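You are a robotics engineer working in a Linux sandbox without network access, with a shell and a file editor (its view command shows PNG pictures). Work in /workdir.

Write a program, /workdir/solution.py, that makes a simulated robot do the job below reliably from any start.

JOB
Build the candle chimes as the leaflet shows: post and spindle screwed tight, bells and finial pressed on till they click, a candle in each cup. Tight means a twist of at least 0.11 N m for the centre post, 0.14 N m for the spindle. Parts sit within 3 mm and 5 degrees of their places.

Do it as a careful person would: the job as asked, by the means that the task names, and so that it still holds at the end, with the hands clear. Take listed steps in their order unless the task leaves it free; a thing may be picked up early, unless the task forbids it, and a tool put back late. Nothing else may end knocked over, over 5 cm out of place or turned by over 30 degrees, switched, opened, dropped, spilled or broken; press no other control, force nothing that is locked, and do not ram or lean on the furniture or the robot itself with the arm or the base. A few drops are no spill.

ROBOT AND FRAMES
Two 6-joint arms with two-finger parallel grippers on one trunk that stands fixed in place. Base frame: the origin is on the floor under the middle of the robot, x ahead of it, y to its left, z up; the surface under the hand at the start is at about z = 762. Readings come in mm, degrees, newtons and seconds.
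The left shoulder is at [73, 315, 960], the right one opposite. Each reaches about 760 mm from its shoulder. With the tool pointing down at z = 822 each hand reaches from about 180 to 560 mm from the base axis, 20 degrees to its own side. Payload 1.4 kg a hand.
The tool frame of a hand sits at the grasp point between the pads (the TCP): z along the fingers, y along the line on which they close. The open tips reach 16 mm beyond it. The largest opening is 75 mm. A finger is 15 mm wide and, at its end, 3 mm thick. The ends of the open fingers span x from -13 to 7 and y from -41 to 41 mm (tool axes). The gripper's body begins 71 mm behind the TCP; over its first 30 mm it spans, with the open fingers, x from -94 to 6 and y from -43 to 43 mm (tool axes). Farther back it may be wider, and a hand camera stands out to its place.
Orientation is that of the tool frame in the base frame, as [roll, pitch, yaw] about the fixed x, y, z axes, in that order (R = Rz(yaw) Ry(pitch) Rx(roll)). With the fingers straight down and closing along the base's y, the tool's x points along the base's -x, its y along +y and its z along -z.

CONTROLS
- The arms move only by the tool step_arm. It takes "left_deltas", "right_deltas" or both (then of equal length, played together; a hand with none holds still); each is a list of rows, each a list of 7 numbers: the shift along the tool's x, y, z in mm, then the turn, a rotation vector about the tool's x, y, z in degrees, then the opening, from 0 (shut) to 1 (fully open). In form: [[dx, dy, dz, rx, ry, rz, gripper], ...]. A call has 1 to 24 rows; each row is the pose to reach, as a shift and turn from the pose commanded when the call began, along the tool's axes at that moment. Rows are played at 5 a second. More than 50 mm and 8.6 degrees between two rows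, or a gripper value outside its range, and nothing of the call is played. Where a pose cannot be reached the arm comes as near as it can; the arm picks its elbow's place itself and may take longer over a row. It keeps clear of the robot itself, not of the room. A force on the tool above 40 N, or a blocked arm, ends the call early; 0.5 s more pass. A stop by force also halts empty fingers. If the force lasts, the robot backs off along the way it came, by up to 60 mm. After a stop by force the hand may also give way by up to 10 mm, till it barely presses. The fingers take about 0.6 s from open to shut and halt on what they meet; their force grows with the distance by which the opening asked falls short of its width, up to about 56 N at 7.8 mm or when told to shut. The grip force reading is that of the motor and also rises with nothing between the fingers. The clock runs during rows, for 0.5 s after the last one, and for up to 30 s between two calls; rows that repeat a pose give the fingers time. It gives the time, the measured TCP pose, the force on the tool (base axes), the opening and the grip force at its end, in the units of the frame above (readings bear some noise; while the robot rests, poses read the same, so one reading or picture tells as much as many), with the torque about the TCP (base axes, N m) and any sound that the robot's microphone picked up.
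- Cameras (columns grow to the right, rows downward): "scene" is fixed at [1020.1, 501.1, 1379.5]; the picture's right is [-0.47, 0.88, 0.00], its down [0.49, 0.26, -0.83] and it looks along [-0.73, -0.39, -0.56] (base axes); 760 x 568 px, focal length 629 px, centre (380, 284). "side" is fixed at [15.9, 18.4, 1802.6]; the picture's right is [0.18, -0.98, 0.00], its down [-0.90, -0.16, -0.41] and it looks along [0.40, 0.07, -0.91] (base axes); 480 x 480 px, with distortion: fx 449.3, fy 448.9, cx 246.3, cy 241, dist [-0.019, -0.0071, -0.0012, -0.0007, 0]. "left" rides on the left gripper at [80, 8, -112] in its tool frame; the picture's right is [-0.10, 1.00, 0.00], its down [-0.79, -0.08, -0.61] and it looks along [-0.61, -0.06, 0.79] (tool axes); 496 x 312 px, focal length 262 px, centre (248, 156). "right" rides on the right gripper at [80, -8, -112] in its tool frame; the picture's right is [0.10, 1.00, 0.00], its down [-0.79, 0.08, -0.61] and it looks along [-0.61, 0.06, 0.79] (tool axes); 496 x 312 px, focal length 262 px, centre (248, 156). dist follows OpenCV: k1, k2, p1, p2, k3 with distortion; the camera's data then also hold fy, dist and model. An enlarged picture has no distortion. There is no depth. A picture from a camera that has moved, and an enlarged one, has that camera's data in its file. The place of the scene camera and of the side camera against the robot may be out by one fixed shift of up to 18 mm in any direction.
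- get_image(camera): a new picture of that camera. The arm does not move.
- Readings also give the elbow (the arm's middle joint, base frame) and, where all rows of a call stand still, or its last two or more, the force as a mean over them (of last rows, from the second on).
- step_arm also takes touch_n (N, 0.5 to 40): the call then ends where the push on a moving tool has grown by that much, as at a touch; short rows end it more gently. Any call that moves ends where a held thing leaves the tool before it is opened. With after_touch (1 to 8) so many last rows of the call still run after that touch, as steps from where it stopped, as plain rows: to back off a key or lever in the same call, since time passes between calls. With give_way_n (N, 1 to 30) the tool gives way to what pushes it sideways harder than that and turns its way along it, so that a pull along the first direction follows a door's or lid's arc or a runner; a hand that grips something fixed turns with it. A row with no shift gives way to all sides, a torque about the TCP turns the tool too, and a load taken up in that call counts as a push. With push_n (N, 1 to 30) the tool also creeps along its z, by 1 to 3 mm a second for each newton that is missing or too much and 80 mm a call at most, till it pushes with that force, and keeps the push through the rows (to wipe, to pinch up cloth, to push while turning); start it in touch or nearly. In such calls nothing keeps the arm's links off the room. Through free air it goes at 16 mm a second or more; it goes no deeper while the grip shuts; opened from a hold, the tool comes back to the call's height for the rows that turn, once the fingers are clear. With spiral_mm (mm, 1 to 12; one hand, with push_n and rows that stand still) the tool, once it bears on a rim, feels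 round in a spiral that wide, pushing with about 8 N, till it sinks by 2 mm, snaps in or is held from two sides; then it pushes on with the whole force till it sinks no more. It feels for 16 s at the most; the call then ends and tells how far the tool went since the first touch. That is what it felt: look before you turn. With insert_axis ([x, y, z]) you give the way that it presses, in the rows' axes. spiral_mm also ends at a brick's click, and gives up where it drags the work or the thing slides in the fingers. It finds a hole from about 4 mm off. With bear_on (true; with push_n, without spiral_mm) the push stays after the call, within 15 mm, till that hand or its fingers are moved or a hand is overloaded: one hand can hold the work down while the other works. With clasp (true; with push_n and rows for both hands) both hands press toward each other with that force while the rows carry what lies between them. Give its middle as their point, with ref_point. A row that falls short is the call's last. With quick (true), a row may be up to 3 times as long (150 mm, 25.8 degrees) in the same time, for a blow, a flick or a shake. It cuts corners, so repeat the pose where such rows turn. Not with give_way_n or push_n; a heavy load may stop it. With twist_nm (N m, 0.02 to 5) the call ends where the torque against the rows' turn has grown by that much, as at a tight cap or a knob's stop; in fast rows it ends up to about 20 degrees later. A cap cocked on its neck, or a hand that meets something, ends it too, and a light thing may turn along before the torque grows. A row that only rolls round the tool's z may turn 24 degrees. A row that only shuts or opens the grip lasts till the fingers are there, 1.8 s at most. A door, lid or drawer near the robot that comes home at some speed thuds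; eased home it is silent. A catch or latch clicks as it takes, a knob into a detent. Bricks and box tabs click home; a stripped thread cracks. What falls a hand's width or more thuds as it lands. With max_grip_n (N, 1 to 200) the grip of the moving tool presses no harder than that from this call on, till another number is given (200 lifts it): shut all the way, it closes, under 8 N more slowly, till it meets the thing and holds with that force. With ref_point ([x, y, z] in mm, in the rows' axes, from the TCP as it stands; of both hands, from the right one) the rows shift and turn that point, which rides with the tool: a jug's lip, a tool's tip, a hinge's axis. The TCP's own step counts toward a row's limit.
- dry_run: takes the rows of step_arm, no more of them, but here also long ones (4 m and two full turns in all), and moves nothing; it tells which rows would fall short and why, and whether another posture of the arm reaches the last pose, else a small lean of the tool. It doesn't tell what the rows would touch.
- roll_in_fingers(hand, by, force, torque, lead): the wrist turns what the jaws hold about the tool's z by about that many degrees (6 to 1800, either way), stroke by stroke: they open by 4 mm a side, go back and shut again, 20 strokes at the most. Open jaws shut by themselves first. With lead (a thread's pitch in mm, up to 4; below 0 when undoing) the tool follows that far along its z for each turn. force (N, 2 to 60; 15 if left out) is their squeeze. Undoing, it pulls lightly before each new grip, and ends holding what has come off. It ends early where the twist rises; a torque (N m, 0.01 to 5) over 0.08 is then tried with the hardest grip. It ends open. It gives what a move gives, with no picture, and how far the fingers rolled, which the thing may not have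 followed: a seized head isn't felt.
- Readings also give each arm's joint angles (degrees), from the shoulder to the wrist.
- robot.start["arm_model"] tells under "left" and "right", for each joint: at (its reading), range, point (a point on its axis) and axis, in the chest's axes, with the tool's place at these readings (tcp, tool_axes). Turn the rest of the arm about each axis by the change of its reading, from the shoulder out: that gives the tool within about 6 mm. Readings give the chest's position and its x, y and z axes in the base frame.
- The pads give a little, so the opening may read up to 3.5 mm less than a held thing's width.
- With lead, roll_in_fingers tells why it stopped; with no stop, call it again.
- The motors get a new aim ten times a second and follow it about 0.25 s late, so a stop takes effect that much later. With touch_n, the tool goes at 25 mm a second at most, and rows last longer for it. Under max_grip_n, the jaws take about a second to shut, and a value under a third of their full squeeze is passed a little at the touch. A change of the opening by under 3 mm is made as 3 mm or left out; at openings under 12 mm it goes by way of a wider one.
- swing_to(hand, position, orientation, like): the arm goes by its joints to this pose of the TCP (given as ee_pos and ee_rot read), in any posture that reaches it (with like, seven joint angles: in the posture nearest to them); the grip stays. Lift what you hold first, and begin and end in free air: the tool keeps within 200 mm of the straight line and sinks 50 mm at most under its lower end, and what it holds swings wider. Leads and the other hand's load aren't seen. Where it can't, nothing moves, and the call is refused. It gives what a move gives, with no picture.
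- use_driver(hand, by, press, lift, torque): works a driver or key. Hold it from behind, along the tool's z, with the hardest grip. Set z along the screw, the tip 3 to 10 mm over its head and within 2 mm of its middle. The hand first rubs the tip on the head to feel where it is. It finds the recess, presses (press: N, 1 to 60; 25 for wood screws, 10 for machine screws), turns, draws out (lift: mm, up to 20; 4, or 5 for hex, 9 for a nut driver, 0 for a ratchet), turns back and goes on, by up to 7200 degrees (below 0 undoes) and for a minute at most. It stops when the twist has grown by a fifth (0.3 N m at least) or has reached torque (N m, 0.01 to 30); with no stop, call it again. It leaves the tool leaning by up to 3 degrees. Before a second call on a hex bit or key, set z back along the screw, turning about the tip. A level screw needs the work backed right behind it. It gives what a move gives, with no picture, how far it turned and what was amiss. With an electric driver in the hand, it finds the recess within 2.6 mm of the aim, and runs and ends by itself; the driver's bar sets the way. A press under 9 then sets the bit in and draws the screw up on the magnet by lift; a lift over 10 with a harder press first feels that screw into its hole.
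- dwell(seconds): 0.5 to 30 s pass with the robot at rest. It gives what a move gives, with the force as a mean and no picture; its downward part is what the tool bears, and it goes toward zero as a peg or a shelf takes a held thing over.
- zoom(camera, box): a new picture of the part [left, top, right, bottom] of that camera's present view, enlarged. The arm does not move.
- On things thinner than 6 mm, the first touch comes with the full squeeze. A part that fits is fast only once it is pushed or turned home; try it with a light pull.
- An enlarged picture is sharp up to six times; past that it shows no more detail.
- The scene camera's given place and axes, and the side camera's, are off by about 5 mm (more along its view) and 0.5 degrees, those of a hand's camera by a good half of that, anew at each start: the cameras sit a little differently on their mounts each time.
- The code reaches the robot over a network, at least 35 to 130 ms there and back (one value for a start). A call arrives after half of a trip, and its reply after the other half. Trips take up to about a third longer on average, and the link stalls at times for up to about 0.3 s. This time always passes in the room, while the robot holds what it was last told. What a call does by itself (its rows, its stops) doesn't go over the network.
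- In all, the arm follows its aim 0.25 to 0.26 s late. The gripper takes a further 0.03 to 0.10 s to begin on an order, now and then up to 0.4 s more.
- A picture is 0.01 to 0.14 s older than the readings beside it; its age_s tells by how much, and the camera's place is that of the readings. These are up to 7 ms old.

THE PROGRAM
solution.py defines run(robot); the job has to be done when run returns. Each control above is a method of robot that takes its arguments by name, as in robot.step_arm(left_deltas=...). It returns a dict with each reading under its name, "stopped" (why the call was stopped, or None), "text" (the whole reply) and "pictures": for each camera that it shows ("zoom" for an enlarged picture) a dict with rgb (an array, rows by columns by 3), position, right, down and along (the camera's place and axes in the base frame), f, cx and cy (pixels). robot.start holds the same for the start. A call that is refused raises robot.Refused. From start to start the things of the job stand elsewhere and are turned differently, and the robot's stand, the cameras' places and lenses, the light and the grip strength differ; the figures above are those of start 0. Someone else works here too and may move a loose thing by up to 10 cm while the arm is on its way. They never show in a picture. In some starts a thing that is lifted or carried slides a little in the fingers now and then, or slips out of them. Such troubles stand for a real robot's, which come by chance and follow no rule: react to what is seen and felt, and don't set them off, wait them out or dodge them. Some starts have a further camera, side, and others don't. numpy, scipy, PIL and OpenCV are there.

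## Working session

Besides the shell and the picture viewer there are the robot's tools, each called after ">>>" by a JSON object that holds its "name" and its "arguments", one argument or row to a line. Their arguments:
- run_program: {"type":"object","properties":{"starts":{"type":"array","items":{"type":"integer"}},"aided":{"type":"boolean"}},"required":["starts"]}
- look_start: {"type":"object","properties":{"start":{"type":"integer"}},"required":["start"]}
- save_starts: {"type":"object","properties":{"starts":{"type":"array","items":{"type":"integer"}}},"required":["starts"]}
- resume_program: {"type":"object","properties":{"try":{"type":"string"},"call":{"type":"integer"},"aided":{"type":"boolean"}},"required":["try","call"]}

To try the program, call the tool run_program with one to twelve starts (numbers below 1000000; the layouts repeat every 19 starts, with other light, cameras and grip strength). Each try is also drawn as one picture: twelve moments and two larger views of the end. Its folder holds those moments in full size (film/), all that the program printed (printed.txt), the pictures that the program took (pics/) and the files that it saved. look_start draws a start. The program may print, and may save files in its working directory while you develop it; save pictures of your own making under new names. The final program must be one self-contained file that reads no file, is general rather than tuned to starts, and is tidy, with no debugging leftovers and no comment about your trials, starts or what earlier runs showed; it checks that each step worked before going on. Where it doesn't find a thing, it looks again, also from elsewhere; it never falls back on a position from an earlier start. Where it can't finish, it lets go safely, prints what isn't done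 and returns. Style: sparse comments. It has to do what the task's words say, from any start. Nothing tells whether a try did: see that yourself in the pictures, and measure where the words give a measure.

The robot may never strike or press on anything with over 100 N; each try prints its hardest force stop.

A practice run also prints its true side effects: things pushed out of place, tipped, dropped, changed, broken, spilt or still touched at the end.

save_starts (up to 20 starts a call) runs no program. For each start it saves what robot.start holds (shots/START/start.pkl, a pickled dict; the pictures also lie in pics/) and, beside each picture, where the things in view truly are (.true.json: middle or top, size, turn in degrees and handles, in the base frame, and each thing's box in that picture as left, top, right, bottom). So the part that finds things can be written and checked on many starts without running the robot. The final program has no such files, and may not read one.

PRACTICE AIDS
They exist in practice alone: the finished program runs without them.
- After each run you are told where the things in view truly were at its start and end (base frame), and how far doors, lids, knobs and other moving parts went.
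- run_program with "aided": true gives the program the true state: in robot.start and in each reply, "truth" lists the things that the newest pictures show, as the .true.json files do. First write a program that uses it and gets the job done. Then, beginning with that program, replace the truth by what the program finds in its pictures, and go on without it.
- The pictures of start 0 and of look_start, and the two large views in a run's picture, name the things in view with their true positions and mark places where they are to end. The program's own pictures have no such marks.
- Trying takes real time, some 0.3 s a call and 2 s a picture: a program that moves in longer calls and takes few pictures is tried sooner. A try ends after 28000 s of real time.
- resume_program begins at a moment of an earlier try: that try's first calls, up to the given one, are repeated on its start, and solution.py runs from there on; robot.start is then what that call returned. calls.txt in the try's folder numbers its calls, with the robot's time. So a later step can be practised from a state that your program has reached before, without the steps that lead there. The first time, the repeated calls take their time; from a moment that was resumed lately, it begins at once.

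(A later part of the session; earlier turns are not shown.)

```bash
cd /workdir && ls && cat mk.sh && cat exp/cfg.py && wc -l src/*.py dev.py
```

```text
cks
dev.py
exp
fing.npy
mk.sh
order.txt
par.json
pics
runs
shots
solution.py
src
src_old
src_v2
src_v3
src_v4
src_v5
src_v6
src_v6pre
start0
tools
#!/bin/bash
# usage: mk.sh [extra files...]  builds solution.py
cd /workdir; : > solution.py
for f in $(cat order.txt); do [ -f src/$f.py ] && { cat src/$f.py; printf '\n\n'; } >> solution.py; done
for f in "$@"; do cat $f >> solution.py; printf '\n\n' >> solution.py; done
python3 - <<'P'
s=open('/workdir/solution.py').read().rstrip()+'\n'; open('/workdir/solution.py','w').write(s); compile(s,'s','exec')
P
UNTIL=99
NO_SIDE=lambda st: int(abs(st['left_ee_pos'][0])*10)%3==0
   187 src/arm.py
   109 src/belief.py
   316 src/cell.py
   366 src/find.py
    98 src/geom.py
   382 src/handle.py
   467 src/job.py
    69 src/parts.py
   139 src/shape.py
   202 src/sight.py
   124 dev.py
  2459 total
```

```bash
cd /workdir && cat src/job.py
```

```text
Fit = collections.namedtuple("Fit", "holder landing home depth over play")
FITS = dict(post=Fit("base", 26.0, 22.0, 7.2, 7.2, 0.2), candle=Fit("base", 10.0, 10.0, 17.5, 17.5, 1.2),
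            arm=Fit("post", 115.2, 115.2, 21.8, 21.8, 0.4), spindle=Fit("post", 133.0, 127.0, 4.0, 4.0, 0.2),
            bell=Fit("arm", 8.0, 7.0, 9.0, 18.4, 0.5), wheel=Fit("spindle", 8.0, 8.0, 22.0, 72.0, 1.0),
            finial=Fit("wheel", 79.2, 78.2, 9.8, 9.8, 0.5))
TORQUES = dict(post=0.5, spindle=0.37)
Step = collections.namedtuple("Step", "text action part spot", defaults=[(0, 0)])


def turning_grip(part, yaw, pitch):
    """The tool's pose on an upright part that is to be turned, with the fingertips well clear of what is under it."""
    return pose(part.world()[:3, 3] + UP * 2.5) @ grip_on(part.name, yaw, pitch)


class Job(Handler):
    """Builds the chimes."""

    def __init__(self, robot):
        super().__init__(robot)
        self.done, self.cups = set(), {}

    def holder(self, part):
        return self.named(FITS[part.name].holder)[0]

    def hover(self, arm, holder, local, height):
        """Line the held part up at this height over its seat, which is at local in the holder's frame."""
        part = arm.held
        for _ in range(7):
            self.belief.loosen(part, doubt([0.2, 0, 0.2], [0, 0.3, 0]), arm.tool() @ pose(PAD))
            supports = self.watch(arm, [part, holder], self.things)
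            if supports[1] == 0 and not any(self.watch(arm, [holder])):
                raise Lost(holder)
            if not supports[0]:
                self.refit(arm)
            seen = offset(part, holder, local)
            for _ in range(5):
                now = offset(part, holder, local)
                if np.hypot(*now[:2, 3]) < 0.7 and tilt(now) < 1.0 and -1.2 < now[2, 3] - height < 2.5:
                    break
                above = height + 0.25 * max(0.0, now[2, 3] - height - 4)
                self.line(arm, shifted(self.aim(arm, holder.world() @ local), UP * above), step=5, rest=0)
            if np.hypot(*seen[:2, 3]) < 1.6 and tilt(seen) < 1.6 and seen[2, 3] < height + 5:
                break

    def enter(self, arm, holder, local):
        """Lower the held part onto its seat; where it stands on the rim, try again a little aside."""
        part, depth = arm.held, FITS[arm.held.name].depth
        for attempt in range(9):
            aside = shifted(local, level(137.5 * attempt) * 0.55 * np.sqrt(max(0, attempt - 1)))
            self.hover(arm, holder, aside, depth + 3.5)
            self.sink(arm, holder, aside)
            self.watch(arm, [part, holder])
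            left = offset(part, holder, local)[2, 3]
            if left < min(depth / 2, 3.0):
                return
            self.line(arm, shifted(arm.tool(), UP * (depth + 4 - left)), step=3, rest=0)
        raise Slipped(f"the {part.name} would not go on")

    def bring(self, part, spot, yaws=range(0, 360, 20)):
        """Fetch the part and lower it onto its holder at this spot. Gives the hand that holds it there."""
        fit, holder = FITS[part.name], self.holder(part)

        def seats():
            return spun(holder.world() @ pose([*spot, fit.landing]), yaws)

        arm = self.take(part, seats(), fit.over + 16)
        best = self.best_seat(arm, part, inv(part.T), seats(), fit.over + 6)
        if best is None:
            raise Trouble(f"the {part.name} lies badly in the hand")
        local = inv(holder.world()) @ best[1]
        self.haunts[part].append((holder, local))
        self.travel(arm, shifted(best[1] @ inv(part.T), UP * (fit.over + 16)))
        self.enter(arm, holder, local)
        return arm

    def leave(self, arm, spot, height):
        """Let go of the part on its holder, and see that it stays there."""
        part, holder = arm.held, self.holder(arm.held)
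        self.release(arm, holder, doubt([1, 1, 1.5], [2, 2, 3]))
        self.verify(arm, part, spot, height)

    def verify(self, arm, part, spot, height):
        holder, play, local = self.holder(part), FITS[part.name].play, pose([*spot, height])
        for again in (False, True):
            if again:
                self.back_off(arm)
                self.visit(arm, part.middle(), 0, 25)
                self.belief.loosen(part, doubt(2, 2), pose(part.middle()))
            seen, off = self.watch(arm, [part, holder], self.things)[0], offset(part, holder, local)
            if seen and np.hypot(*off[:2, 3]) < 3.5 and abs(off[2, 3]) < 2.5 and tilt(off) < 5:
                self.belief.tie(part, holder, local, [play, play, 0.5, 2 * play, 2 * play, np.inf])
                self.haunts[part] = [(holder, part.T)]
                return
        raise Trouble(f"the {part.name} doesn't sit right") if seen else Lost(part)

    def place(self, part, spot, yaws=range(0, 360, 20)):
        if not self.sits(part, spot):
            self.leave(self.bring(part, spot, yaws), spot, FITS[part.name].home)

    def hold_options(self, part, grips):
        T = part.world()
        return [Option(score + 3 * min(26, arm.most_push(arm.solve(T @ G), T[:3, 3])), arm, G, [(T @ G, headroom(part, G))])
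                for arm in self.arms for score, G in self.picks(arm, part, grips)]

    def regrip(self, part, grips):
        """Take hold of a part on its holder, as steeply as can be. Gives the hand, or None if there is no room."""
        best = self.choose(self.hold_options, part, grips)
        if best:
            self.grasp(best.arm, part, best.grip)
        return best and best.arm

    def lean(self, part):
        """Measure by how much a part that sits loosely on its holder leans."""
        pivot = apply(part.world(), UP * FITS["wheel"].over * (part.name == "wheel"))
        self.belief.loosen(part, doubt([0.3, 0.3, 0], [2, 2, 0]), pose(pivot))
        for camera in self.fixed:
            if self.seen_share(camera, part) > 0.6:
                self.look(camera, self.family(part))
        return tilt(part.world())

    def straighten(self, part, spot, most, grips):
        """While a part leans by more than this, ease it off its seat and set it down upright."""
        holder, seat = self.holder(part), pose([*spot, FITS[part.name].home])
        for _ in range(3):
            arm = self.lean(part) > most and self.regrip(part, grips)
            if not arm:
                return
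            with contextlib.suppress(Trouble):
                self.settle(arm, shifted(self.aim(arm, holder.world() @ seat), UP * 5))
                self.watch(arm, [self.base])
                self.settle(arm, shifted(self.aim(arm, holder.world() @ seat), UP * 5))
                self.sink(arm, holder, seat)
            self.leave(arm, spot, seat[2, 3])

    def turn_of(self, part):
        """By how much the bell arm is turned from midway between the candles."""
        return wrap(heading((inv(self.base.world()) @ part.world())[:3, 0]), 90)

    def measure_turn(self, part):
        """Measure that turn anew, however far the base or the arm may have turned."""
        arm = self.arms[int(part.middle()[1] < 0)]
        self.visit(arm, part.middle() - UP * 30, 0, 25)
        self.watch(arm, [self.base])
        view = self.shoot(arm.name, [self.base, part], 25)
        if not view or not self.spin_to_fit(view, self.base, [self.base, *self.cups], 40):
            raise Lost(self.base)
        if not self.spin_to_fit(view, part, [part], 88):
            raise Lost(part)
        self.second_look([self.base, part])
        return self.turn_of(part)

    def true_up(self, part):
        """While the bell arm lies askew, turn it back by a peg."""
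        grips = [(peg @ grip_on("peg", yaw, pitch), pitch) for peg in PEGS for yaw in range(0, 360, 30) for pitch in (5, 25, 45)]
        for _ in range(3):
            angle = self.measure_turn(part)
            best = abs(angle) > 2.2 and self.choose(self.hold_options, part, grips)
            if not best:
                return
            self.approach(best.arm, part, best.grip)
            self.jaws(best.arm, 0, rest=3, max_grip_n=12)
            self.swing(best.arm, part, -angle)
            self.jaws(best.arm, 36, rest=3)
            part.T = part.T @ pose(R=yaw_rot(-angle))
            self.rise(best.arm, headroom(part, best.grip))

    def hands_free(self):
        return not any(arm.held for arm in self.arms)

    def draw_out(self):
        """What lies too near the stand for a proper grip is drawn out before the candles are in the way."""
        for part in [thing for thing in self.things if thing.parent is None and lying(thing) and thing.middle()[0] < 230]:
            grips = grips_for(part)
            if not any(self.picks(arm, part, grips) for arm in self.arms):
                self.move(part, [(0.0, arm, G) for arm in self.arms for G, _ in grips[:3:2]])

    def place_candle(self, part, cup):
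        if self.hands_free():
            self.draw_out()
        self.place(part, cup)
        self.cups[part] = cup
        self.straighten(part, cup, 2.0, grips_for(part))

    def place_arm(self, part, spot):
        """The arm lies midway between the candles."""
        self.place(part, spot, heading((inv(self.holder(part).world()) @ self.base.world())[:3, 0]) + np.arange(0, 360, 90))

    def place_post(self, part, spot):
        self.start_thread(part, spot)
        self.screw(part)

    def place_spindle(self, part, spot):
        """The bell arm is free to turn till the spindle clamps it."""
        bar = self.named("arm")[0]
        self.start_thread(part, spot)
        for riders in [[bar]] * 4 + [[]]:
            self.true_up(bar)
            if self.screw(part, riders):
                break
        if abs(self.measure_turn(bar)) > 5:
            print("The bell arm has been clamped askew.")

    def place_wheel(self, part, spot):
        """Once the wheel is on, it bars the way to the candles."""
        for candle, cup in self.cups.items() if self.hands_free() else []:
            self.straighten(candle, cup, 2.6, grips_for(candle))
        self.place(part, spot)

    def bear(self, arm, part, newtons, home):
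        """Push straight down on the part; the joints stay near home, their angles before the push."""
        goal = 0.3 * home + 0.7 * arm.q + newtons * arm.bend(arm.q, part.world()[:3, 3])
        return self.command(arm, list(np.linspace(arm.aimed, goal, 4)[1:]) + [goal])

    def swing(self, arm, part, angle, newtons=0.0, lift=0.0, **options):
        """Turn the tool about the part's axis by this angle, pushing down or lifted; gives why it stopped short."""
        start, axis = shifted(arm.tool(), UP * lift), part.world()[:3, 3]
        steps = np.linspace(0, angle, int(abs(angle) / 7.8) + 2)[1:]
        path = [arm.solve(turned_about(start, axis, UP * np.radians(a)), -4) for a in steps]
        path = list(itertools.takewhile(lambda q: q is not None, path))
        return self.play(arm, path, rest=0, push=newtons and (newtons, axis), **options) if path else "out of reach"

    def start_thread(self, part, spot):
        if self.sits(part, spot):
            return
        arm = self.bring(part, spot)
        cloud, turn = self.cloud(arm), 0
        while turn < 48:
            q = arm.solve(turned_about(arm.tool(), part.world()[:3, 3], -UP * np.radians(turn + 8)), 4)
            if q is None or arm.clearance(q, arm.opening + 16, cloud) < 5 or not self.allowed(arm, q):
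                break
            turn += 8
        self.swing(arm, part, -turn, twist_nm=0.2)
        self.leave(arm, spot, FITS[part.name].landing)

    def arc(self, arm, part, pitch):
        """The widest range of headings through which the open hand can turn about an upright part."""
        cloud, width = self.cloud(arm, alone=True), GRIPS[part.name].width
        runs = [[]]
        for yaw in self.azimuth(arm, part.middle()) + np.arange(-104, 105, 8):
            q = arm.solve(turning_grip(part, yaw, pitch), 7)
            if q is not None and arm.clearance(q, width + 18, cloud) > 3.5:
                runs[-1].append(yaw)
            else:
                runs.append([])
        return max(runs, key=len)

    def station(self, part):
        """Bring a hand down around a part that is to be turned. Gives the hand, its lean and the headings it can turn through."""
        arcs = [(arm, pitch, self.arc(arm, part, pitch)) for arm in self.arms for pitch in GRIPS[part.name].leans]
        arm, pitch, arc = max(arcs, key=lambda option: min(len(option[2]), 23) - abs(option[1]) / 10)
        self.park(self.other(arm))
        for end in (0, -1):
            while len(arc) > 4 and not self.allowed(arm, arm.solve(shifted(turning_grip(part, arc[end], pitch), -UP * 12), -30)):
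                arc.pop(end)
        if len(arc) < 5:
            raise Trouble(f"no room to turn the {part.name}")
        arc = arc[(len(arc) - 23) // 2:][:23] if len(arc) > 23 else arc
        self.approach(arm, part, inv(part.world()) @ turning_grip(part, arc[len(arc) // 2], pitch))
        return arm, pitch, arc

    def tighten(self, arm, part, room):
        """Push down, so that the base can't turn along, and turn on by degrees. Tells whether the twist was reached."""
        self.jaws(arm, 0, rest=2, max_grip_n=200)
        start, home, axis, torque = arm.tool(), arm.q, part.world()[:3, 3], TORQUES[part.name]
        newtons, angle = min(12.0, 0.85 * arm.most_push(home, axis)), 0.0
        for share in (0.35, 0.7, 1):
            self.bear(arm, part, newtons * share, home)
        while angle < room and arm.torque[2] < torque:
            angle += 1.0 if arm.torque[2] > 0.18 else 2.5
            q = arm.solve(turned_about(start, axis, -UP * np.radians(angle)), -4)
            if q is None or self.command(arm, [q + newtons * arm.bend(q, axis)] * 2):
                break
        tight = arm.torque[2] >= torque
        self.bear(arm, part, newtons / 2, arm.q)
        return tight

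    def screw(self, part, riders=()):
        """Turn the part down stroke by stroke. Tells whether it got tight; it breaks off if a rider has been turned."""
        (arm, pitch, arc), pair, tight = self.station(part), [part, self.holder(part)], False

        def facing():
            return arc[0] + wrap(heading(arm.tool()[:3, 1]) - 90 - arc[0] - 90) + 90

        for _ in range(int(3000 / (arc[-1] - arc[0] - 10)) + 3):
            self.swing(arm, part, arc[-1] - facing(), lift=turning_grip(part, 0, pitch)[2, 3] + 1 - arm.tool()[2, 3])
            supports = self.look(arm.name, [*pair, *riders], self.things)
            if not any(supports[:2]) and not any(self.second_look(pair)):
                raise Lost(part)
            if any((support or 0) < 0.55 or abs(self.turn_of(rider)) > 3 for rider, support in zip(riders, supports[2:])):
                break
            self.settle(arm, turning_grip(part, facing(), pitch), 1.0, 3)
            self.close(arm, part, 25)
            self.bear(arm, part, 4, arm.q)
            stop = self.swing(arm, part, arc[0] + 8 - facing(), 4, twist_nm=0.18)
            tight = stop and self.tighten(arm, part, min(28, facing() - arc[0]))
            self.bear(arm, part, 0, arm.q)
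            self.jaws(arm, GRIPS[part.name].width + 20, rest=2)
            self.belief.loosen(part, doubt([0, 0, 0.5], [0, 0, 20]))
            self.belief.loosen(self.base, doubt([2, 2, 0], [0, 0, 7]) if stop else doubt([1, 1, 0], [0, 0, 1.5]))
            if tight:
                break
        else:
            raise Trouble(f"the {part.name} doesn't get tight")
        self.rise(arm, headroom(part, inv(part.world()) @ arm.tool()))
        if tight:
            self.watch(arm, [self.base], self.things)
            self.verify(arm, part, (0, 0), FITS[part.name].home)
        return tight

    def press(self, part, spot):
        """Press the part till it clicks, with a steep grip; the wrist is too soft for any other."""
        arm = next((arm for arm in self.arms if arm.held is part), None)
        if arm and arm.most_push(arm.q, part.world()[:3, 3]) < 20:
            self.leave(arm, spot, FITS[part.name].landing)
            arm = None
        arm = arm or self.regrip(part, grips_for(part))
        if arm is None:
            raise Trouble(f"no way to press the {part.name}")
        home, most, newtons = arm.q, min(31.0, arm.most_push(arm.q, part.world()[:3, 3])), 0.0
        with contextlib.suppress(Slipped):
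            while newtons < most and not self.clicked():
                newtons = min(most, newtons + (4 if newtons < 12 else 2.5))
                if self.bear(arm, part, newtons, home) or arm.tool(home)[2, 3] - arm.tool()[2, 3] > 12:
                    newtons = 0.0
                    break
            for share in (0.6, 0.3, 0):
                self.bear(arm, part, newtons * share, home)
        self.leave(arm, spot, FITS[part.name].home)
        if not self.clicked():
            raise Trouble(f"the {part.name} didn't click")

    def clicked(self):
        return any("snap" in sound or "click" in sound for sound in self.sounds)

    def press_on(self, part, spot):
        if not self.sits(part, spot):
            self.sounds.clear()
            self.bring(part, spot)
        self.press(part, spot)

    def crown(self, part, spot):
        """The press may leave the wheel askew on its point; it is righted by the finial."""
        self.press_on(part, spot)
        self.straighten(part.parent, spot, 2.2, [(part.T @ G, awkward) for G, awkward in grips_for(part)])

    def sits(self, part, spot):
        """Whether the part is on its holder, if not yet home."""
        if part.parent is not self.holder(part):
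            return False
        off = offset(part, part.parent, pose([*spot, FITS[part.name].landing]))
        return np.hypot(*off[:2, 3]) < 3.5 and off[2, 3] < 2.5 and tilt(off) < 8

    def recover(self, trouble):
        """Back away upward, and find again what has slipped or been moved."""
        lost = [trouble.part] if isinstance(trouble, Lost) else []
        for arm in self.arms:
            with contextlib.suppress(Trouble):
                self.command(arm, [arm.q] * 3)
            arm.held_at = arm.opening
            if arm.held and arm.opening < 2.5:
                self.belief.hand_over(arm.held, None)
                lost.append(arm.held)
                arm.held = None
            if arm.held is None and arm.opening < 36:
                self.jaws(arm, 36, rest=2)
            unknown = arm.held and isinstance(trouble, Slipped) and not self.refit(arm)
            self.back_off(arm)
            if unknown:
                self.put_aside(arm)
        self.floor = TALLEST
        try:
            near = next((part.middle() for part in lost), self.base.middle()) * [1, 1, 0] + UP * TABLE
            for part in lost:
                self.trace(part)
            self.search(near, True)
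        finally:
            self.floor = 0.0

    def trace(self, part):
        """Look for a lost part where it was last set or taken; else forget it, or what has been moved with it."""
        root = part.chain()[-1]
        if root is not part and not self.stays(root):
            return self.forget(root)
        for (holder, local), twist in itertools.product(self.haunts[part][::-1][:2], TWISTS.get(part.name, [0])):
            self.belief.put(part, local @ pose(R=yaw_rot(twist)), doubt([1.5, 1.5, 2], [3, 3, 4]), holder)
            if self.stays(part):
                return None
        self.belief.hand_over(part, None)
        self.done.discard(part)
        return self.forget(part)

    def stays(self, part):
        arm = self.arms[int(part.middle()[1] < 0)]
        self.visit(arm, part.middle(), 0, 15)
        return any(support and support > 0.55 for support in self.watch(arm, self.family(part)[:3]))

    def steps(self):
        """The leaflet's steps, in its order. A candle is set toward the outer side of its cup, where it stands truest."""
        post, arm, spindle, wheel, finial = (self.named(name)[0] for name in ("post", "arm", "spindle", "wheel", "finial"))
        cups = [level(45 + 90 * k)[:2] * (CUP_RADIUS + 1.1) for k in range(4)]
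        cups.sort(key=lambda cup: -np.linalg.norm(apply(self.base.world(), [*cup, 0]) - self.rack.middle() + [150, 0, 0]))
        candles = [Step(f"candle {k + 1} in its cup", self.place_candle, candle, cups[k])
                   for k, candle in enumerate(self.named("candle"))]
        bells = [Step(f"bell {k + 1} pressed on", self.press_on, bell, ((1 - 2 * k) * PEG_RADIUS, 0))
                 for k, bell in enumerate(self.named("bell"))]
        return [Step("post screwed tight", self.place_post, post), *candles, Step("bell arm on the post", self.place_arm, arm),
                Step("spindle screwed tight", self.place_spindle, spindle), *bells,
                Step("vane wheel on the spindle", self.place_wheel, wheel), Step("finial pressed on", self.crown, finial)]

    def perform(self, step):
        for arm in self.arms:
            if arm.held not in (None, step.part):
                self.put_aside(arm)
        step.action(step.part, step.spot)
        self.done.add(step.part)
        self.doubted.clear()

    def inspect(self):
        """A last look, with the hands clear, that nothing has been knocked out of its place."""
        for arm in self.arms:
            self.park(arm)
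        self.review()
        for candle in self.named("candle"):
            if self.lean(candle) > 4.5:
                self.done.discard(candle)
                raise Trouble("a candle leans")

    def build(self, steps):
        """Do the first step that isn't done, till none is left."""
        trouble, troubles = None, collections.Counter()
        while True:
            try:
                if trouble:
                    self.recover(trouble)
                    trouble = None
                left = [step for step in steps if step.part not in self.done]
                if not left:
                    return self.inspect()
                self.perform(left[0])
            except Trouble as new:
                trouble = new
                troubles[len(self.done)] += 1
                if isinstance(new, Missing) or troubles[len(self.done)] > 8:
                    raise

    def withdraw(self):
        for arm in self.arms:
            if arm.held:
                with contextlib.suppress(Trouble):
                    self.put_aside(arm)
            arm.held = None
            with contextlib.suppress(Trouble):
                self.jaws(arm, max(arm.opening, 36), rest=2)
                self.back_off(arm)
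                self.park(arm)


def run(robot):
    job, steps = Job(robot), None
    try:
        job.survey()
        steps = job.steps()
        job.build(steps)
    except Trouble as trouble:
        left = ", ".join(step.text for step in steps if step.part not in job.done) if steps else "all of it"
        print(f"Stopped, because {trouble}. Not done: {left or 'the last check'}.")
    job.withdraw()
```

```bash
cd /workdir && cat src/geom.py src/shape.py src/parts.py src/belief.py
```

```text
import collections
import contextlib
import copy
import itertools
import re

import numpy as np
import cv2
from scipy.ndimage import maximum_filter1d
from scipy.spatial import ConvexHull, cKDTree
from scipy.spatial.transform import Rotation

TABLE = 762.0
UP = np.array([0.0, 0.0, 1.0])


def unit(v):
    v = np.asarray(v, float)
    return v / max(np.linalg.norm(v), 1e-12)


def rot(vector):
    return cv2.Rodrigues(np.asarray(vector, float).reshape(3))[0]


def rotvec(R):
    return Rotation.from_matrix(R).as_rotvec()


def yaw_rot(degrees):
    return rot(UP * np.radians(degrees))


def skew(v):
    return np.array([[0, -v[2], v[1]], [v[2], 0, -v[0]], [-v[1], v[0], 0]])


def angle_about(axis, a, b):
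    return np.arctan2(np.cross(a, b) @ axis, a @ b - (a @ axis) * (b @ axis))


def pose(p=(0, 0, 0), R=None):
    T = np.eye(4)
    T[:3, 3] = p
    if R is not None:
        T[:3, :3] = R
    return T


def inv(T):
    return pose(-T[:3, :3].T @ T[:3, 3], T[:3, :3].T)


def apply(T, points):
    return np.asarray(points, float) @ T[:3, :3].T + T[:3, 3]


def shifted(T, v):
    return pose(T[:3, 3] + v, T[:3, :3])


def wrap(a, period=360.0):
    return (a + period / 2) % period - period / 2


def heading(v):
    return float(np.degrees(np.arctan2(v[1], v[0])))


def level(degrees):
    return np.array([np.cos(np.radians(degrees)), np.sin(np.radians(degrees)), 0.0])


def tool_rot(yaw, pitch=0.0):
    """Fingers down with the camera behind them, leaned by pitch toward the heading yaw."""
    return yaw_rot(yaw) @ rot([0, -np.radians(pitch), 0]) @ np.diag([-1.0, 1.0, -1.0])


def gap(A, B):
    """The distance (mm) and the angle (degrees) between two poses."""
    return np.linalg.norm(A[:3, 3] - B[:3, 3]), np.degrees(np.linalg.norm(rotvec(A[:3, :3].T @ B[:3, :3])))


def blend(A, B, t):
    return pose(A[:3, 3] + t * (B[:3, 3] - A[:3, 3]), rot(t * rotvec(B[:3, :3] @ A[:3, :3].T)) @ A[:3, :3])


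def turned_about(T, point, vector):
    R = rot(vector)
    return pose(point - R @ point, R) @ T


def tilt(T):
    return float(np.degrees(np.arccos(np.clip(T[2, 2], -1, 1))))


def spun(T, yaws):
    return [T @ pose(R=yaw_rot(yaw)) for yaw in yaws]
BRASS, WAX, STEEL, DARK, WOOD, PAPER = range(6)


class Shape:
    """A rigid union of turned and flat-sided solids, with the edges that they show."""

    def __init__(self, grain=5.0):
        self.grain = grain
        self.cloud = np.zeros((0, 3))
        self.cones = np.zeros((0, 7))
        self.rings = np.zeros((0, 11))
        self.lines = np.zeros((0, 14))
        self.hulls = []
        self.corners = np.zeros((0, 3))

    def turned(self, profile, stuff, at=(0.0, 0.0), drawn=True):
        """The profile (r, z) runs from the bottom outward and up; where it runs down it is a bore."""
        p = np.array(profile, float)
        d = np.diff(p, axis=0)
        normal = np.c_[d[:, 1], -d[:, 0]] / np.linalg.norm(d, axis=1)[:, None]
        for a, b in zip(p[:-1], p[1:]):
            if b[1] > a[1]:
                self.cones = np.vstack([self.cones, [*at, a[1], b[1], a[0], b[0], stuff + (0 if drawn else 0.25)]])
        for i in range(1, len(p) - 1 if drawn else 0):
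            sharp = normal[i - 1] @ normal[i] < 0.86
            sunk = 7.0 if d[i - 1, 1] < 0 else 0.0
            self.rings = np.vstack([self.rings, [*at, p[i, 1], p[i, 0], *normal[i - 1], *normal[i], sharp, sunk, stuff]])
        for a, b in zip(p[:-1], p[1:]):
            for r, z in np.linspace(a, b, int(np.linalg.norm(b - a) / self.grain) + 2):
                around = np.linspace(0, 360, int(2 * np.pi * r / self.grain) + 3, endpoint=False)
                self.scatter([level(t) * r + [*at, z] for t in around])
        ring = np.array([level(a) for a in range(0, 360, 30)])
        self.corners = np.vstack([self.corners] + [ring * r + [*at, z] for r, z in p])
        return self

    def convex(self, points, stuff, drawn=True):
        hull = ConvexHull(points)
        eq, pts = hull.equations, hull.points
        bounds = np.vstack([np.c_[np.eye(3), -pts.max(0)], np.c_[-np.eye(3), pts.min(0)]])
        self.hulls.append((np.unique(np.round(np.vstack([eq, bounds]), 4), axis=0), stuff))
        self.corners = np.vstack([self.corners, pts[hull.vertices]])
        for triangle in pts[hull.simplices]:
            n = int(np.ptp(triangle, axis=0).max() / self.grain * 1.3) + 1
            self.scatter(np.array([(i, j, n - i - j) for i in range(n + 1) for j in range(n + 1 - i)]) @ triangle / n)
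        for i, others in enumerate(hull.neighbors if drawn else []):
            for j in others:
                bend = eq[i, :3] @ eq[j, :3]
                if j > i and bend < 0.9995:
                    a, b = np.intersect1d(hull.simplices[i], hull.simplices[j])
                    self.lines = np.vstack([self.lines, [*pts[a], *pts[b], *eq[i, :3], *eq[j, :3], bend < 0.6, stuff]])
        return self

    def scatter(self, points):
        cloud = np.vstack([self.cloud, points])
        self.cloud = cloud[np.unique(np.round(cloud / self.grain * 1.2), axis=0, return_index=True)[1]]

    def distance(self, points):
        """A lower bound of the distance from the flat-sided solids to the nearest point."""
        low, high = self.corners.min(0), self.corners.max(0)
        points = points[np.all((points > low - 45) & (points < high + 45), axis=1)]
        if not len(points):
            return 45.0
        return min(45.0, *((points @ planes[:, :3].T + planes[:, 3]).max(1).min() for planes, _ in self.hulls))

    def box(self, low, high, stuff, drawn=True):
        return self.convex(list(itertools.product(*zip(low, high))), stuff, drawn)

    def edges(self, eye, step):
        """Rows of point, direction, outward normal (zero on a crease), depth to skip and stuff."""
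        out = [np.zeros((0, 11))]
        if len(self.rings):
            count = np.clip(np.round(self.rings[:, 3] * 2 * np.pi / step), 6, 240).astype(int)
            g, t = spread(self.rings, count)
            radial = np.c_[np.cos(2 * np.pi * t), np.sin(2 * np.pi * t), 0 * t]
            p = g[:, :3] + radial * g[:, 3:4]
            n1, n2 = (radial * g[:, k:k + 1] + UP * g[:, k + 1:k + 2] for k in (4, 6))
            out.append(seen_edges(eye, p, np.cross(UP, radial), n1, n2, g[:, 8], g[:, 9], g[:, 10]))
        if len(self.lines):
            length = np.linalg.norm(self.lines[:, 3:6] - self.lines[:, :3], axis=1)
            g, t = spread(self.lines, np.clip(np.round(length / step), 0, 60).astype(int))
            d = g[:, 3:6] - g[:, :3]
            out.append(seen_edges(eye, g[:, :3] + d * t[:, None], d, g[:, 6:9], g[:, 9:12], g[:, 12], 0 * t, g[:, 13]))
        c = self.cones[self.cones[:, 6] % 1 == 0]
        if len(c):
            slope = (c[:, 5] - c[:, 4]) / (c[:, 3] - c[:, 2])
            away = eye[:2] - c[:, :2]
            cos = (c[:, 4] + slope * (eye[2] - c[:, 2])) / np.maximum(np.hypot(*away.T), 1e-6)
            count = np.round(np.hypot(c[:, 3] - c[:, 2], c[:, 5] - c[:, 4]) / step).clip(1, 60).astype(int)
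            for side in (1, -1):
                angle = np.arctan2(away[:, 1], away[:, 0]) + side * np.arccos(cos.clip(-1, 1))
                g, t = spread(np.c_[c, slope, angle], count * (np.abs(cos) < 1))
                radial = np.c_[np.cos(g[:, 8]), np.sin(g[:, 8]), 0 * t]
                d = radial * (g[:, 5:6] - g[:, 4:5]) + UP * (g[:, 3:4] - g[:, 2:3])
                p = g[:, :3] + radial * g[:, 4:5] + d * t[:, None]
                out.append(np.c_[p, d, radial - UP * g[:, 7:8], 0 * t, g[:, 6]])
        return np.vstack(out)

    def hits(self, a, b, shrink=0.15):
        """Which kinds of stuff (as bits) each segment from a to b passes through."""
        bits = np.zeros(len(a), int)
        d = b - a
        middle = (self.corners.min(0) + self.corners.max(0)) / 2
        reach = np.linalg.norm(self.corners - middle, axis=1).max() + abs(shrink)
        t = (((middle - a) * d).sum(1) / (d * d).sum(1)).clip(0, 1)
        near = np.flatnonzero(np.linalg.norm(a + d * t[:, None] - middle, axis=1) < reach)
        if not len(near):
            return bits
        a, d = a[near], d[near]
        if len(self.cones):
            c = self.cones.T[:, None, :]
            x, y, z, dx, dy = a[:, :1] - c[0], a[:, 1:2] - c[1], a[:, 2:], d[:, :1], d[:, 1:2]
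            dz = np.where(np.abs(d[:, 2:]) < 1e-6, 1e-6, d[:, 2:])
            t0, t1 = (c[2] + 0.02 - z) / dz, (c[3] - 0.02 - z) / dz
            t0, t1 = np.maximum(np.minimum(t0, t1), 0), np.minimum(np.maximum(t0, t1), 1)
            slope = (c[5] - c[4]) / (c[3] - c[2])
            r, dr = c[4] - shrink + slope * (z - c[2]), slope * dz
            qa, qb, qc = dx * dx + dy * dy - dr * dr, x * dx + y * dy - r * dr, x * x + y * y - r * r
            inside = np.zeros(t0.shape, bool)
            for t in (t0, t1, np.clip(-qb / np.where(np.abs(qa) < 1e-9, 1e-9, qa), t0, t1)):
                inside |= (qa * t + 2 * qb) * t + qc < 0
            bits[near] |= np.bitwise_or.reduce((inside & (t1 > t0)) << c[6].astype(int), axis=1)
        for planes, stuff in self.hulls:
            gap, rate = a @ planes[:, :3].T + planes[:, 3] + shrink, d @ planes[:, :3].T
            t = -gap / np.where(np.abs(rate) < 1e-9, 1e-9, rate)
            enter = np.where(rate <= -1e-9, t, 0).max(1).clip(0, None)
            leave = np.where(rate > -1e-9, t, 1).min(1).clip(None, 1)
            bits[near] |= (leave > enter) << stuff
        return bits


def spread(rows, count):
    index = np.repeat(np.arange(len(rows)), count)
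    return rows[index], (np.arange(len(index)) - (np.cumsum(count) - count)[index] + 0.5) / count[index]


def seen_edges(eye, p, d, n1, n2, sharp, sunk, stuff):
    f1, f2 = ((n * (eye - p)).sum(1) > 0 for n in (n1, n2))
    rim = f1 != f2
    return np.c_[p, d, (n1 + n2) * rim[:, None], sunk, stuff][rim | (f1 & f2 & (sharp > 0))]
CUP_RADIUS, PEG_RADIUS, STRIKER_RADIUS = 55.4, 58.2, 35.0
PAD = np.array([-1.5, 0.0, 7.5])
STAND = np.array([[-80.0, -435.0, 798.0], [163.0, 435.0, 858.0]])


def octagon(corner, z):
    return [level(22.5 + 45 * k) * corner + UP * z for k in range(8)]


def make_shapes():
    """Each part stands on z = 0 with its axis along z."""
    base = Shape(7).turned([(0, 1.5), (78, 1.5), (78, 7.3), (74, 9.3), (18, 9.3), (12, 21.6), (2.9, 21.6), (2.9, 32.2),
                            (2, 33.2), (0, 33.2)], BRASS).turned([(66, 0), (66, 1.5)], DARK, drawn=False)
    for k in range(4):
        base.turned([(12, 9.3), (10.4, 9.3), (10.4, 27.5), (8.6, 27.5), (6.8, 25.3), (6.8, 9.3)], BRASS,
                    level(45 + 90 * k)[:2] * CUP_RADIUS)
    post = Shape().turned([(0, 0), (12, 0), (12, 3), (8, 14), (5.8, 14), (5.8, 68.4)], BRASS)
    post.convex(octagon(6.2, 67.4) + octagon(10.6, 71.4) + octagon(10.6, 95) + octagon(6.4, 101.2), BRASS)
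    post.turned([(6, 101.2), (8, 115.2), (2.9, 115.2), (2.9, 136), (2, 137), (0, 137)], BRASS)
    arm = Shape(4).turned([(0, 0), (9, 0), (9, 11.8), (3.4, 11.8), (3.4, 0)], BRASS)
    for s in (1, -1):
        arm.box((s * 8.4, -6.6, 0), (s * 66, 6.6, 3.7), BRASS)
        arm.turned([(6, 3.7), (4.3, 3.7), (4.3, 16), (2.3, 16), (2.3, 24.4), (1.3, 26.4), (0, 26.4)], BRASS,
                   (s * PEG_RADIUS, 0))
    wheel = Shape().turned([(0, 50), (8, 50), (8, 78.2), (2.5, 78.2), (2.5, 87), (1.3, 89), (0, 89)], BRASS)
    vane = np.array([(x, s * y, z) for x, y in ((7, 1.5), (54.5, 16.2), (62.2, 15.2), (64.2, 11.2))
                     for s in (1, -1) for z in (-0.5, 0.5)]) @ rot([np.radians(25), 0, 0]).T
    for k in range(9):
        wheel.convex(vane @ yaw_rot(40 * k).T + UP * 52, BRASS)
    for k in range(3):
        wheel.turned([(0, 0), (2, 0), (3.6, 3), (3.6, 5.5), (1, 9), (1, 51)], BRASS, level(120 * k)[:2] * STRIKER_RADIUS)
    spindle = Shape(4).convex(octagon(11.3, 0) + octagon(11.3, 16), BRASS).turned([(9.9, 16), (2.5, 21)], BRASS)
    spindle.turned([(2, 21), (2, 75.8), (0.3, 80)], STEEL)
    finial = Shape(4).turned([(0, 0), (8, 0), (8, 12.2), (9.5, 18.2), (8.6, 24), (6.3, 30), (3.5, 36), (0.3, 41.8)], BRASS)
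    bell = Shape().turned([(0, 0), (17, 0), (16.2, 4), (13.6, 9), (11.2, 13), (7, 15.8), (7, 27), (4, 30), (0, 30)], STEEL)
    candle = Shape().turned([(0, 0), (5.6, 0), (6.1, 20), (6.1, 89.5), (4.5, 96.5), (1.5, 100), (0, 100)], WAX)
    candle.scatter([UP * 107])
    rack = Shape(9).box((-95, -23.5, 0), (95, 23.5, 26), WOOD)
    leaflet = Shape(20).convex([(x, y, z) for x in (-210, 210) for y, z in ((-96, 0), (-93, 0), (54, 265), (57, 264))], PAPER)
    leaflet.convex([(x, y, z) for x in (-200, 200) for y, z in ((-90, 0), (96, 0), (10, 175))], PAPER, drawn=False)
    return dict(base=base, post=post, arm=arm, wheel=wheel, spindle=spindle, finial=finial, bell=bell, candle=candle,
                rack=rack, leaflet=leaflet)


def make_finger(side):
    """Sections along z: front x, back x, inner y, outer y at the front and at the back."""
    sections = [[(front, side * inner, z), (front, side * t1, z), (back, side * inner, z), (back, side * t2, z)]
                for z, front, back, inner, t1, t2 in ((14.3, 5.9, -6.7, 0, 2.5, 2.6), (-13.4, 6.9, -29.4, 0, 6.6, 9),
                                                      (-37, 7, -57, 0, 16.5, 17), (-47, 7, -101, 0, 20.7, 21),
                                                      (-64, 7, -101, 0, 26, 22))]
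    finger = Shape(9)
    for k in range(4):
        finger.convex(sections[k] + sections[k + 1], DARK, drawn=k < 2)
    finger.lines = finger.lines[~np.isclose(finger.lines[:, 2], finger.lines[:, 5]) | (finger.lines[:, 2] > 0)]
    finger.lines[:, 12] = 0
    return finger


def make_palm(camera_y):
    palm = Shape(16).box((-94, -52, -90), (7, 52, -65), DARK, False).box((-78, -34, -200), (-12, 34, -90), DARK, False)
    return palm.box((-12, -8, -134), (80, 8, -116), DARK, False).box(
        (72, camera_y - 16, -142), (104, camera_y + 16, -104), DARK, False)


def make_link(a, b, across, width):
    along = unit(b - a)
    ends = (a - along * width, b + along * width)
    return Shape(22).convex([p + (across * s + np.cross(along, across) * t) * width
                             for p in ends for s in (1, -1) for t in (1, -1)], DARK, False)
class Node:
    """A pose relative to its parent. Its six errors are a shift (mm) and a turn (rad) in the parent's axes."""

    def __init__(self, T, parent=None, shape=None, name=""):
        self.T, self.parent, self.shape, self.name, self.slot = T.copy(), parent, shape, name, None

    def world(self):
        return self.T if self.parent is None else self.parent.world() @ self.T

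    def chain(self):
        return [self] + ([] if self.parent is None else self.parent.chain())

    def middle(self):
        return apply(self.world(), (self.shape.corners.min(0) + self.shape.corners.max(0)) / 2)

    def nudge(self, x):
        self.T = pose(self.T[:3, 3] + x[:3], rot(x[3:]) @ self.T[:3, :3])

    def twists(self):
        """How each error moves the node: velocity at the origin and turn, in base axes."""
        R = np.eye(3) if self.parent is None else self.parent.world()[:3, :3]
        return np.block([[R, skew(self.world()[:3, 3]) @ R], [0 * R, R]])


def doubt(shift, turn):
    return np.diag(np.r_[np.ones(3) * shift, np.radians(np.ones(3) * turn)] ** 2)


def at_frame(T):
    """Turns a twist in base axes into the shift and turn of the frame T, in its own axes."""
    R = T[:3, :3].T
    return np.block([[R, -R @ skew(T[:3, 3])], [0 * R, R]])


class Belief:
    """One Gaussian over the poses of the cameras, the arms and the parts."""

    def __init__(self):
        self.nodes, self.P = [], np.zeros((0, 0))

    def add(self, node, cov):
        node.slot = slice(len(self.P), len(self.P) + 6)
        self.nodes.append(node)
        self.P = np.pad(self.P, (0, 6))
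        self.P[node.slot, node.slot] = cov
        return node

    def save(self):
        return self.P.copy(), [dict(vars(n)) for n in self.nodes]

    def restore(self, saved):
        self.P = saved[0].copy()
        for node, state in zip(self.nodes, saved[1]):
            vars(node).update(state)

    def relative(self, a, b=None):
        """How all errors move a against b."""
        M = np.zeros((6, len(self.P)))
        for end, sign in ((a, 1), (b, -1)):
            for node in end.chain() if end else []:
                if node.slot is not None:
                    M[:, node.slot] += sign * node.twists()
        return M

    def spread(self, a, b, T):
        M = at_frame(T) @ self.relative(a, b)
        return M @ self.P @ M.T

    def shift(self, x):
        for node in self.nodes:
            if x[node.slot].any():
                node.nudge(x[node.slot])

    def measure(self, M, error, sigma):
        K = self.P @ M.T @ np.linalg.inv(M @ self.P @ M.T + np.diag(np.square(sigma)))
        self.shift(K @ error)
        self.P = self.P - K @ M @ self.P
        self.P = (self.P + self.P.T) / 2

    def loosen(self, node, cov, T=None):
        """Add doubt, given at the frame T (the node's own if left out)."""
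        A = np.linalg.inv(at_frame(node.world() if T is None else T) @ node.twists())
        self.P[node.slot, node.slot] += A @ cov @ A.T

    def fade(self, node, keep, cov):
        self.P[node.slot] *= keep
        self.P[:, node.slot] *= keep
        self.P[node.slot, node.slot] += (1 - keep ** 2) * cov

    def put(self, node, T, cov, parent=None):
        node.T, node.parent = T.copy(), parent
        self.fade(node, 0.0, cov)

    def hand_over(self, node, parent):
        M, T = self.relative(node, parent), node.world()
        node.T, node.parent = T if parent is None else inv(parent.world()) @ T, parent
        F = np.eye(len(self.P))
        F[node.slot] = np.linalg.solve(node.twists(), M)
        self.P = F @ self.P @ F.T

    def tie(self, node, other, T, sigma):
        """Take it as measured that the node is at T in the other's frame, in those of T's axes that have a sigma."""
        sigma = np.array(sigma, float) * np.r_[1, 1, 1, np.radians([1, 1, 1])]
        aim = T if other is None else other.world() @ T
        off = inv(aim) @ node.world()
        rows = np.isfinite(sigma)
        error = -np.r_[off[:3, 3], rotvec(off[:3, :3])]
        frame = pose(node.world()[:3, 3], aim[:3, :3])
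        self.measure((at_frame(frame) @ self.relative(node, other))[rows], error[rows], sigma[rows])
```

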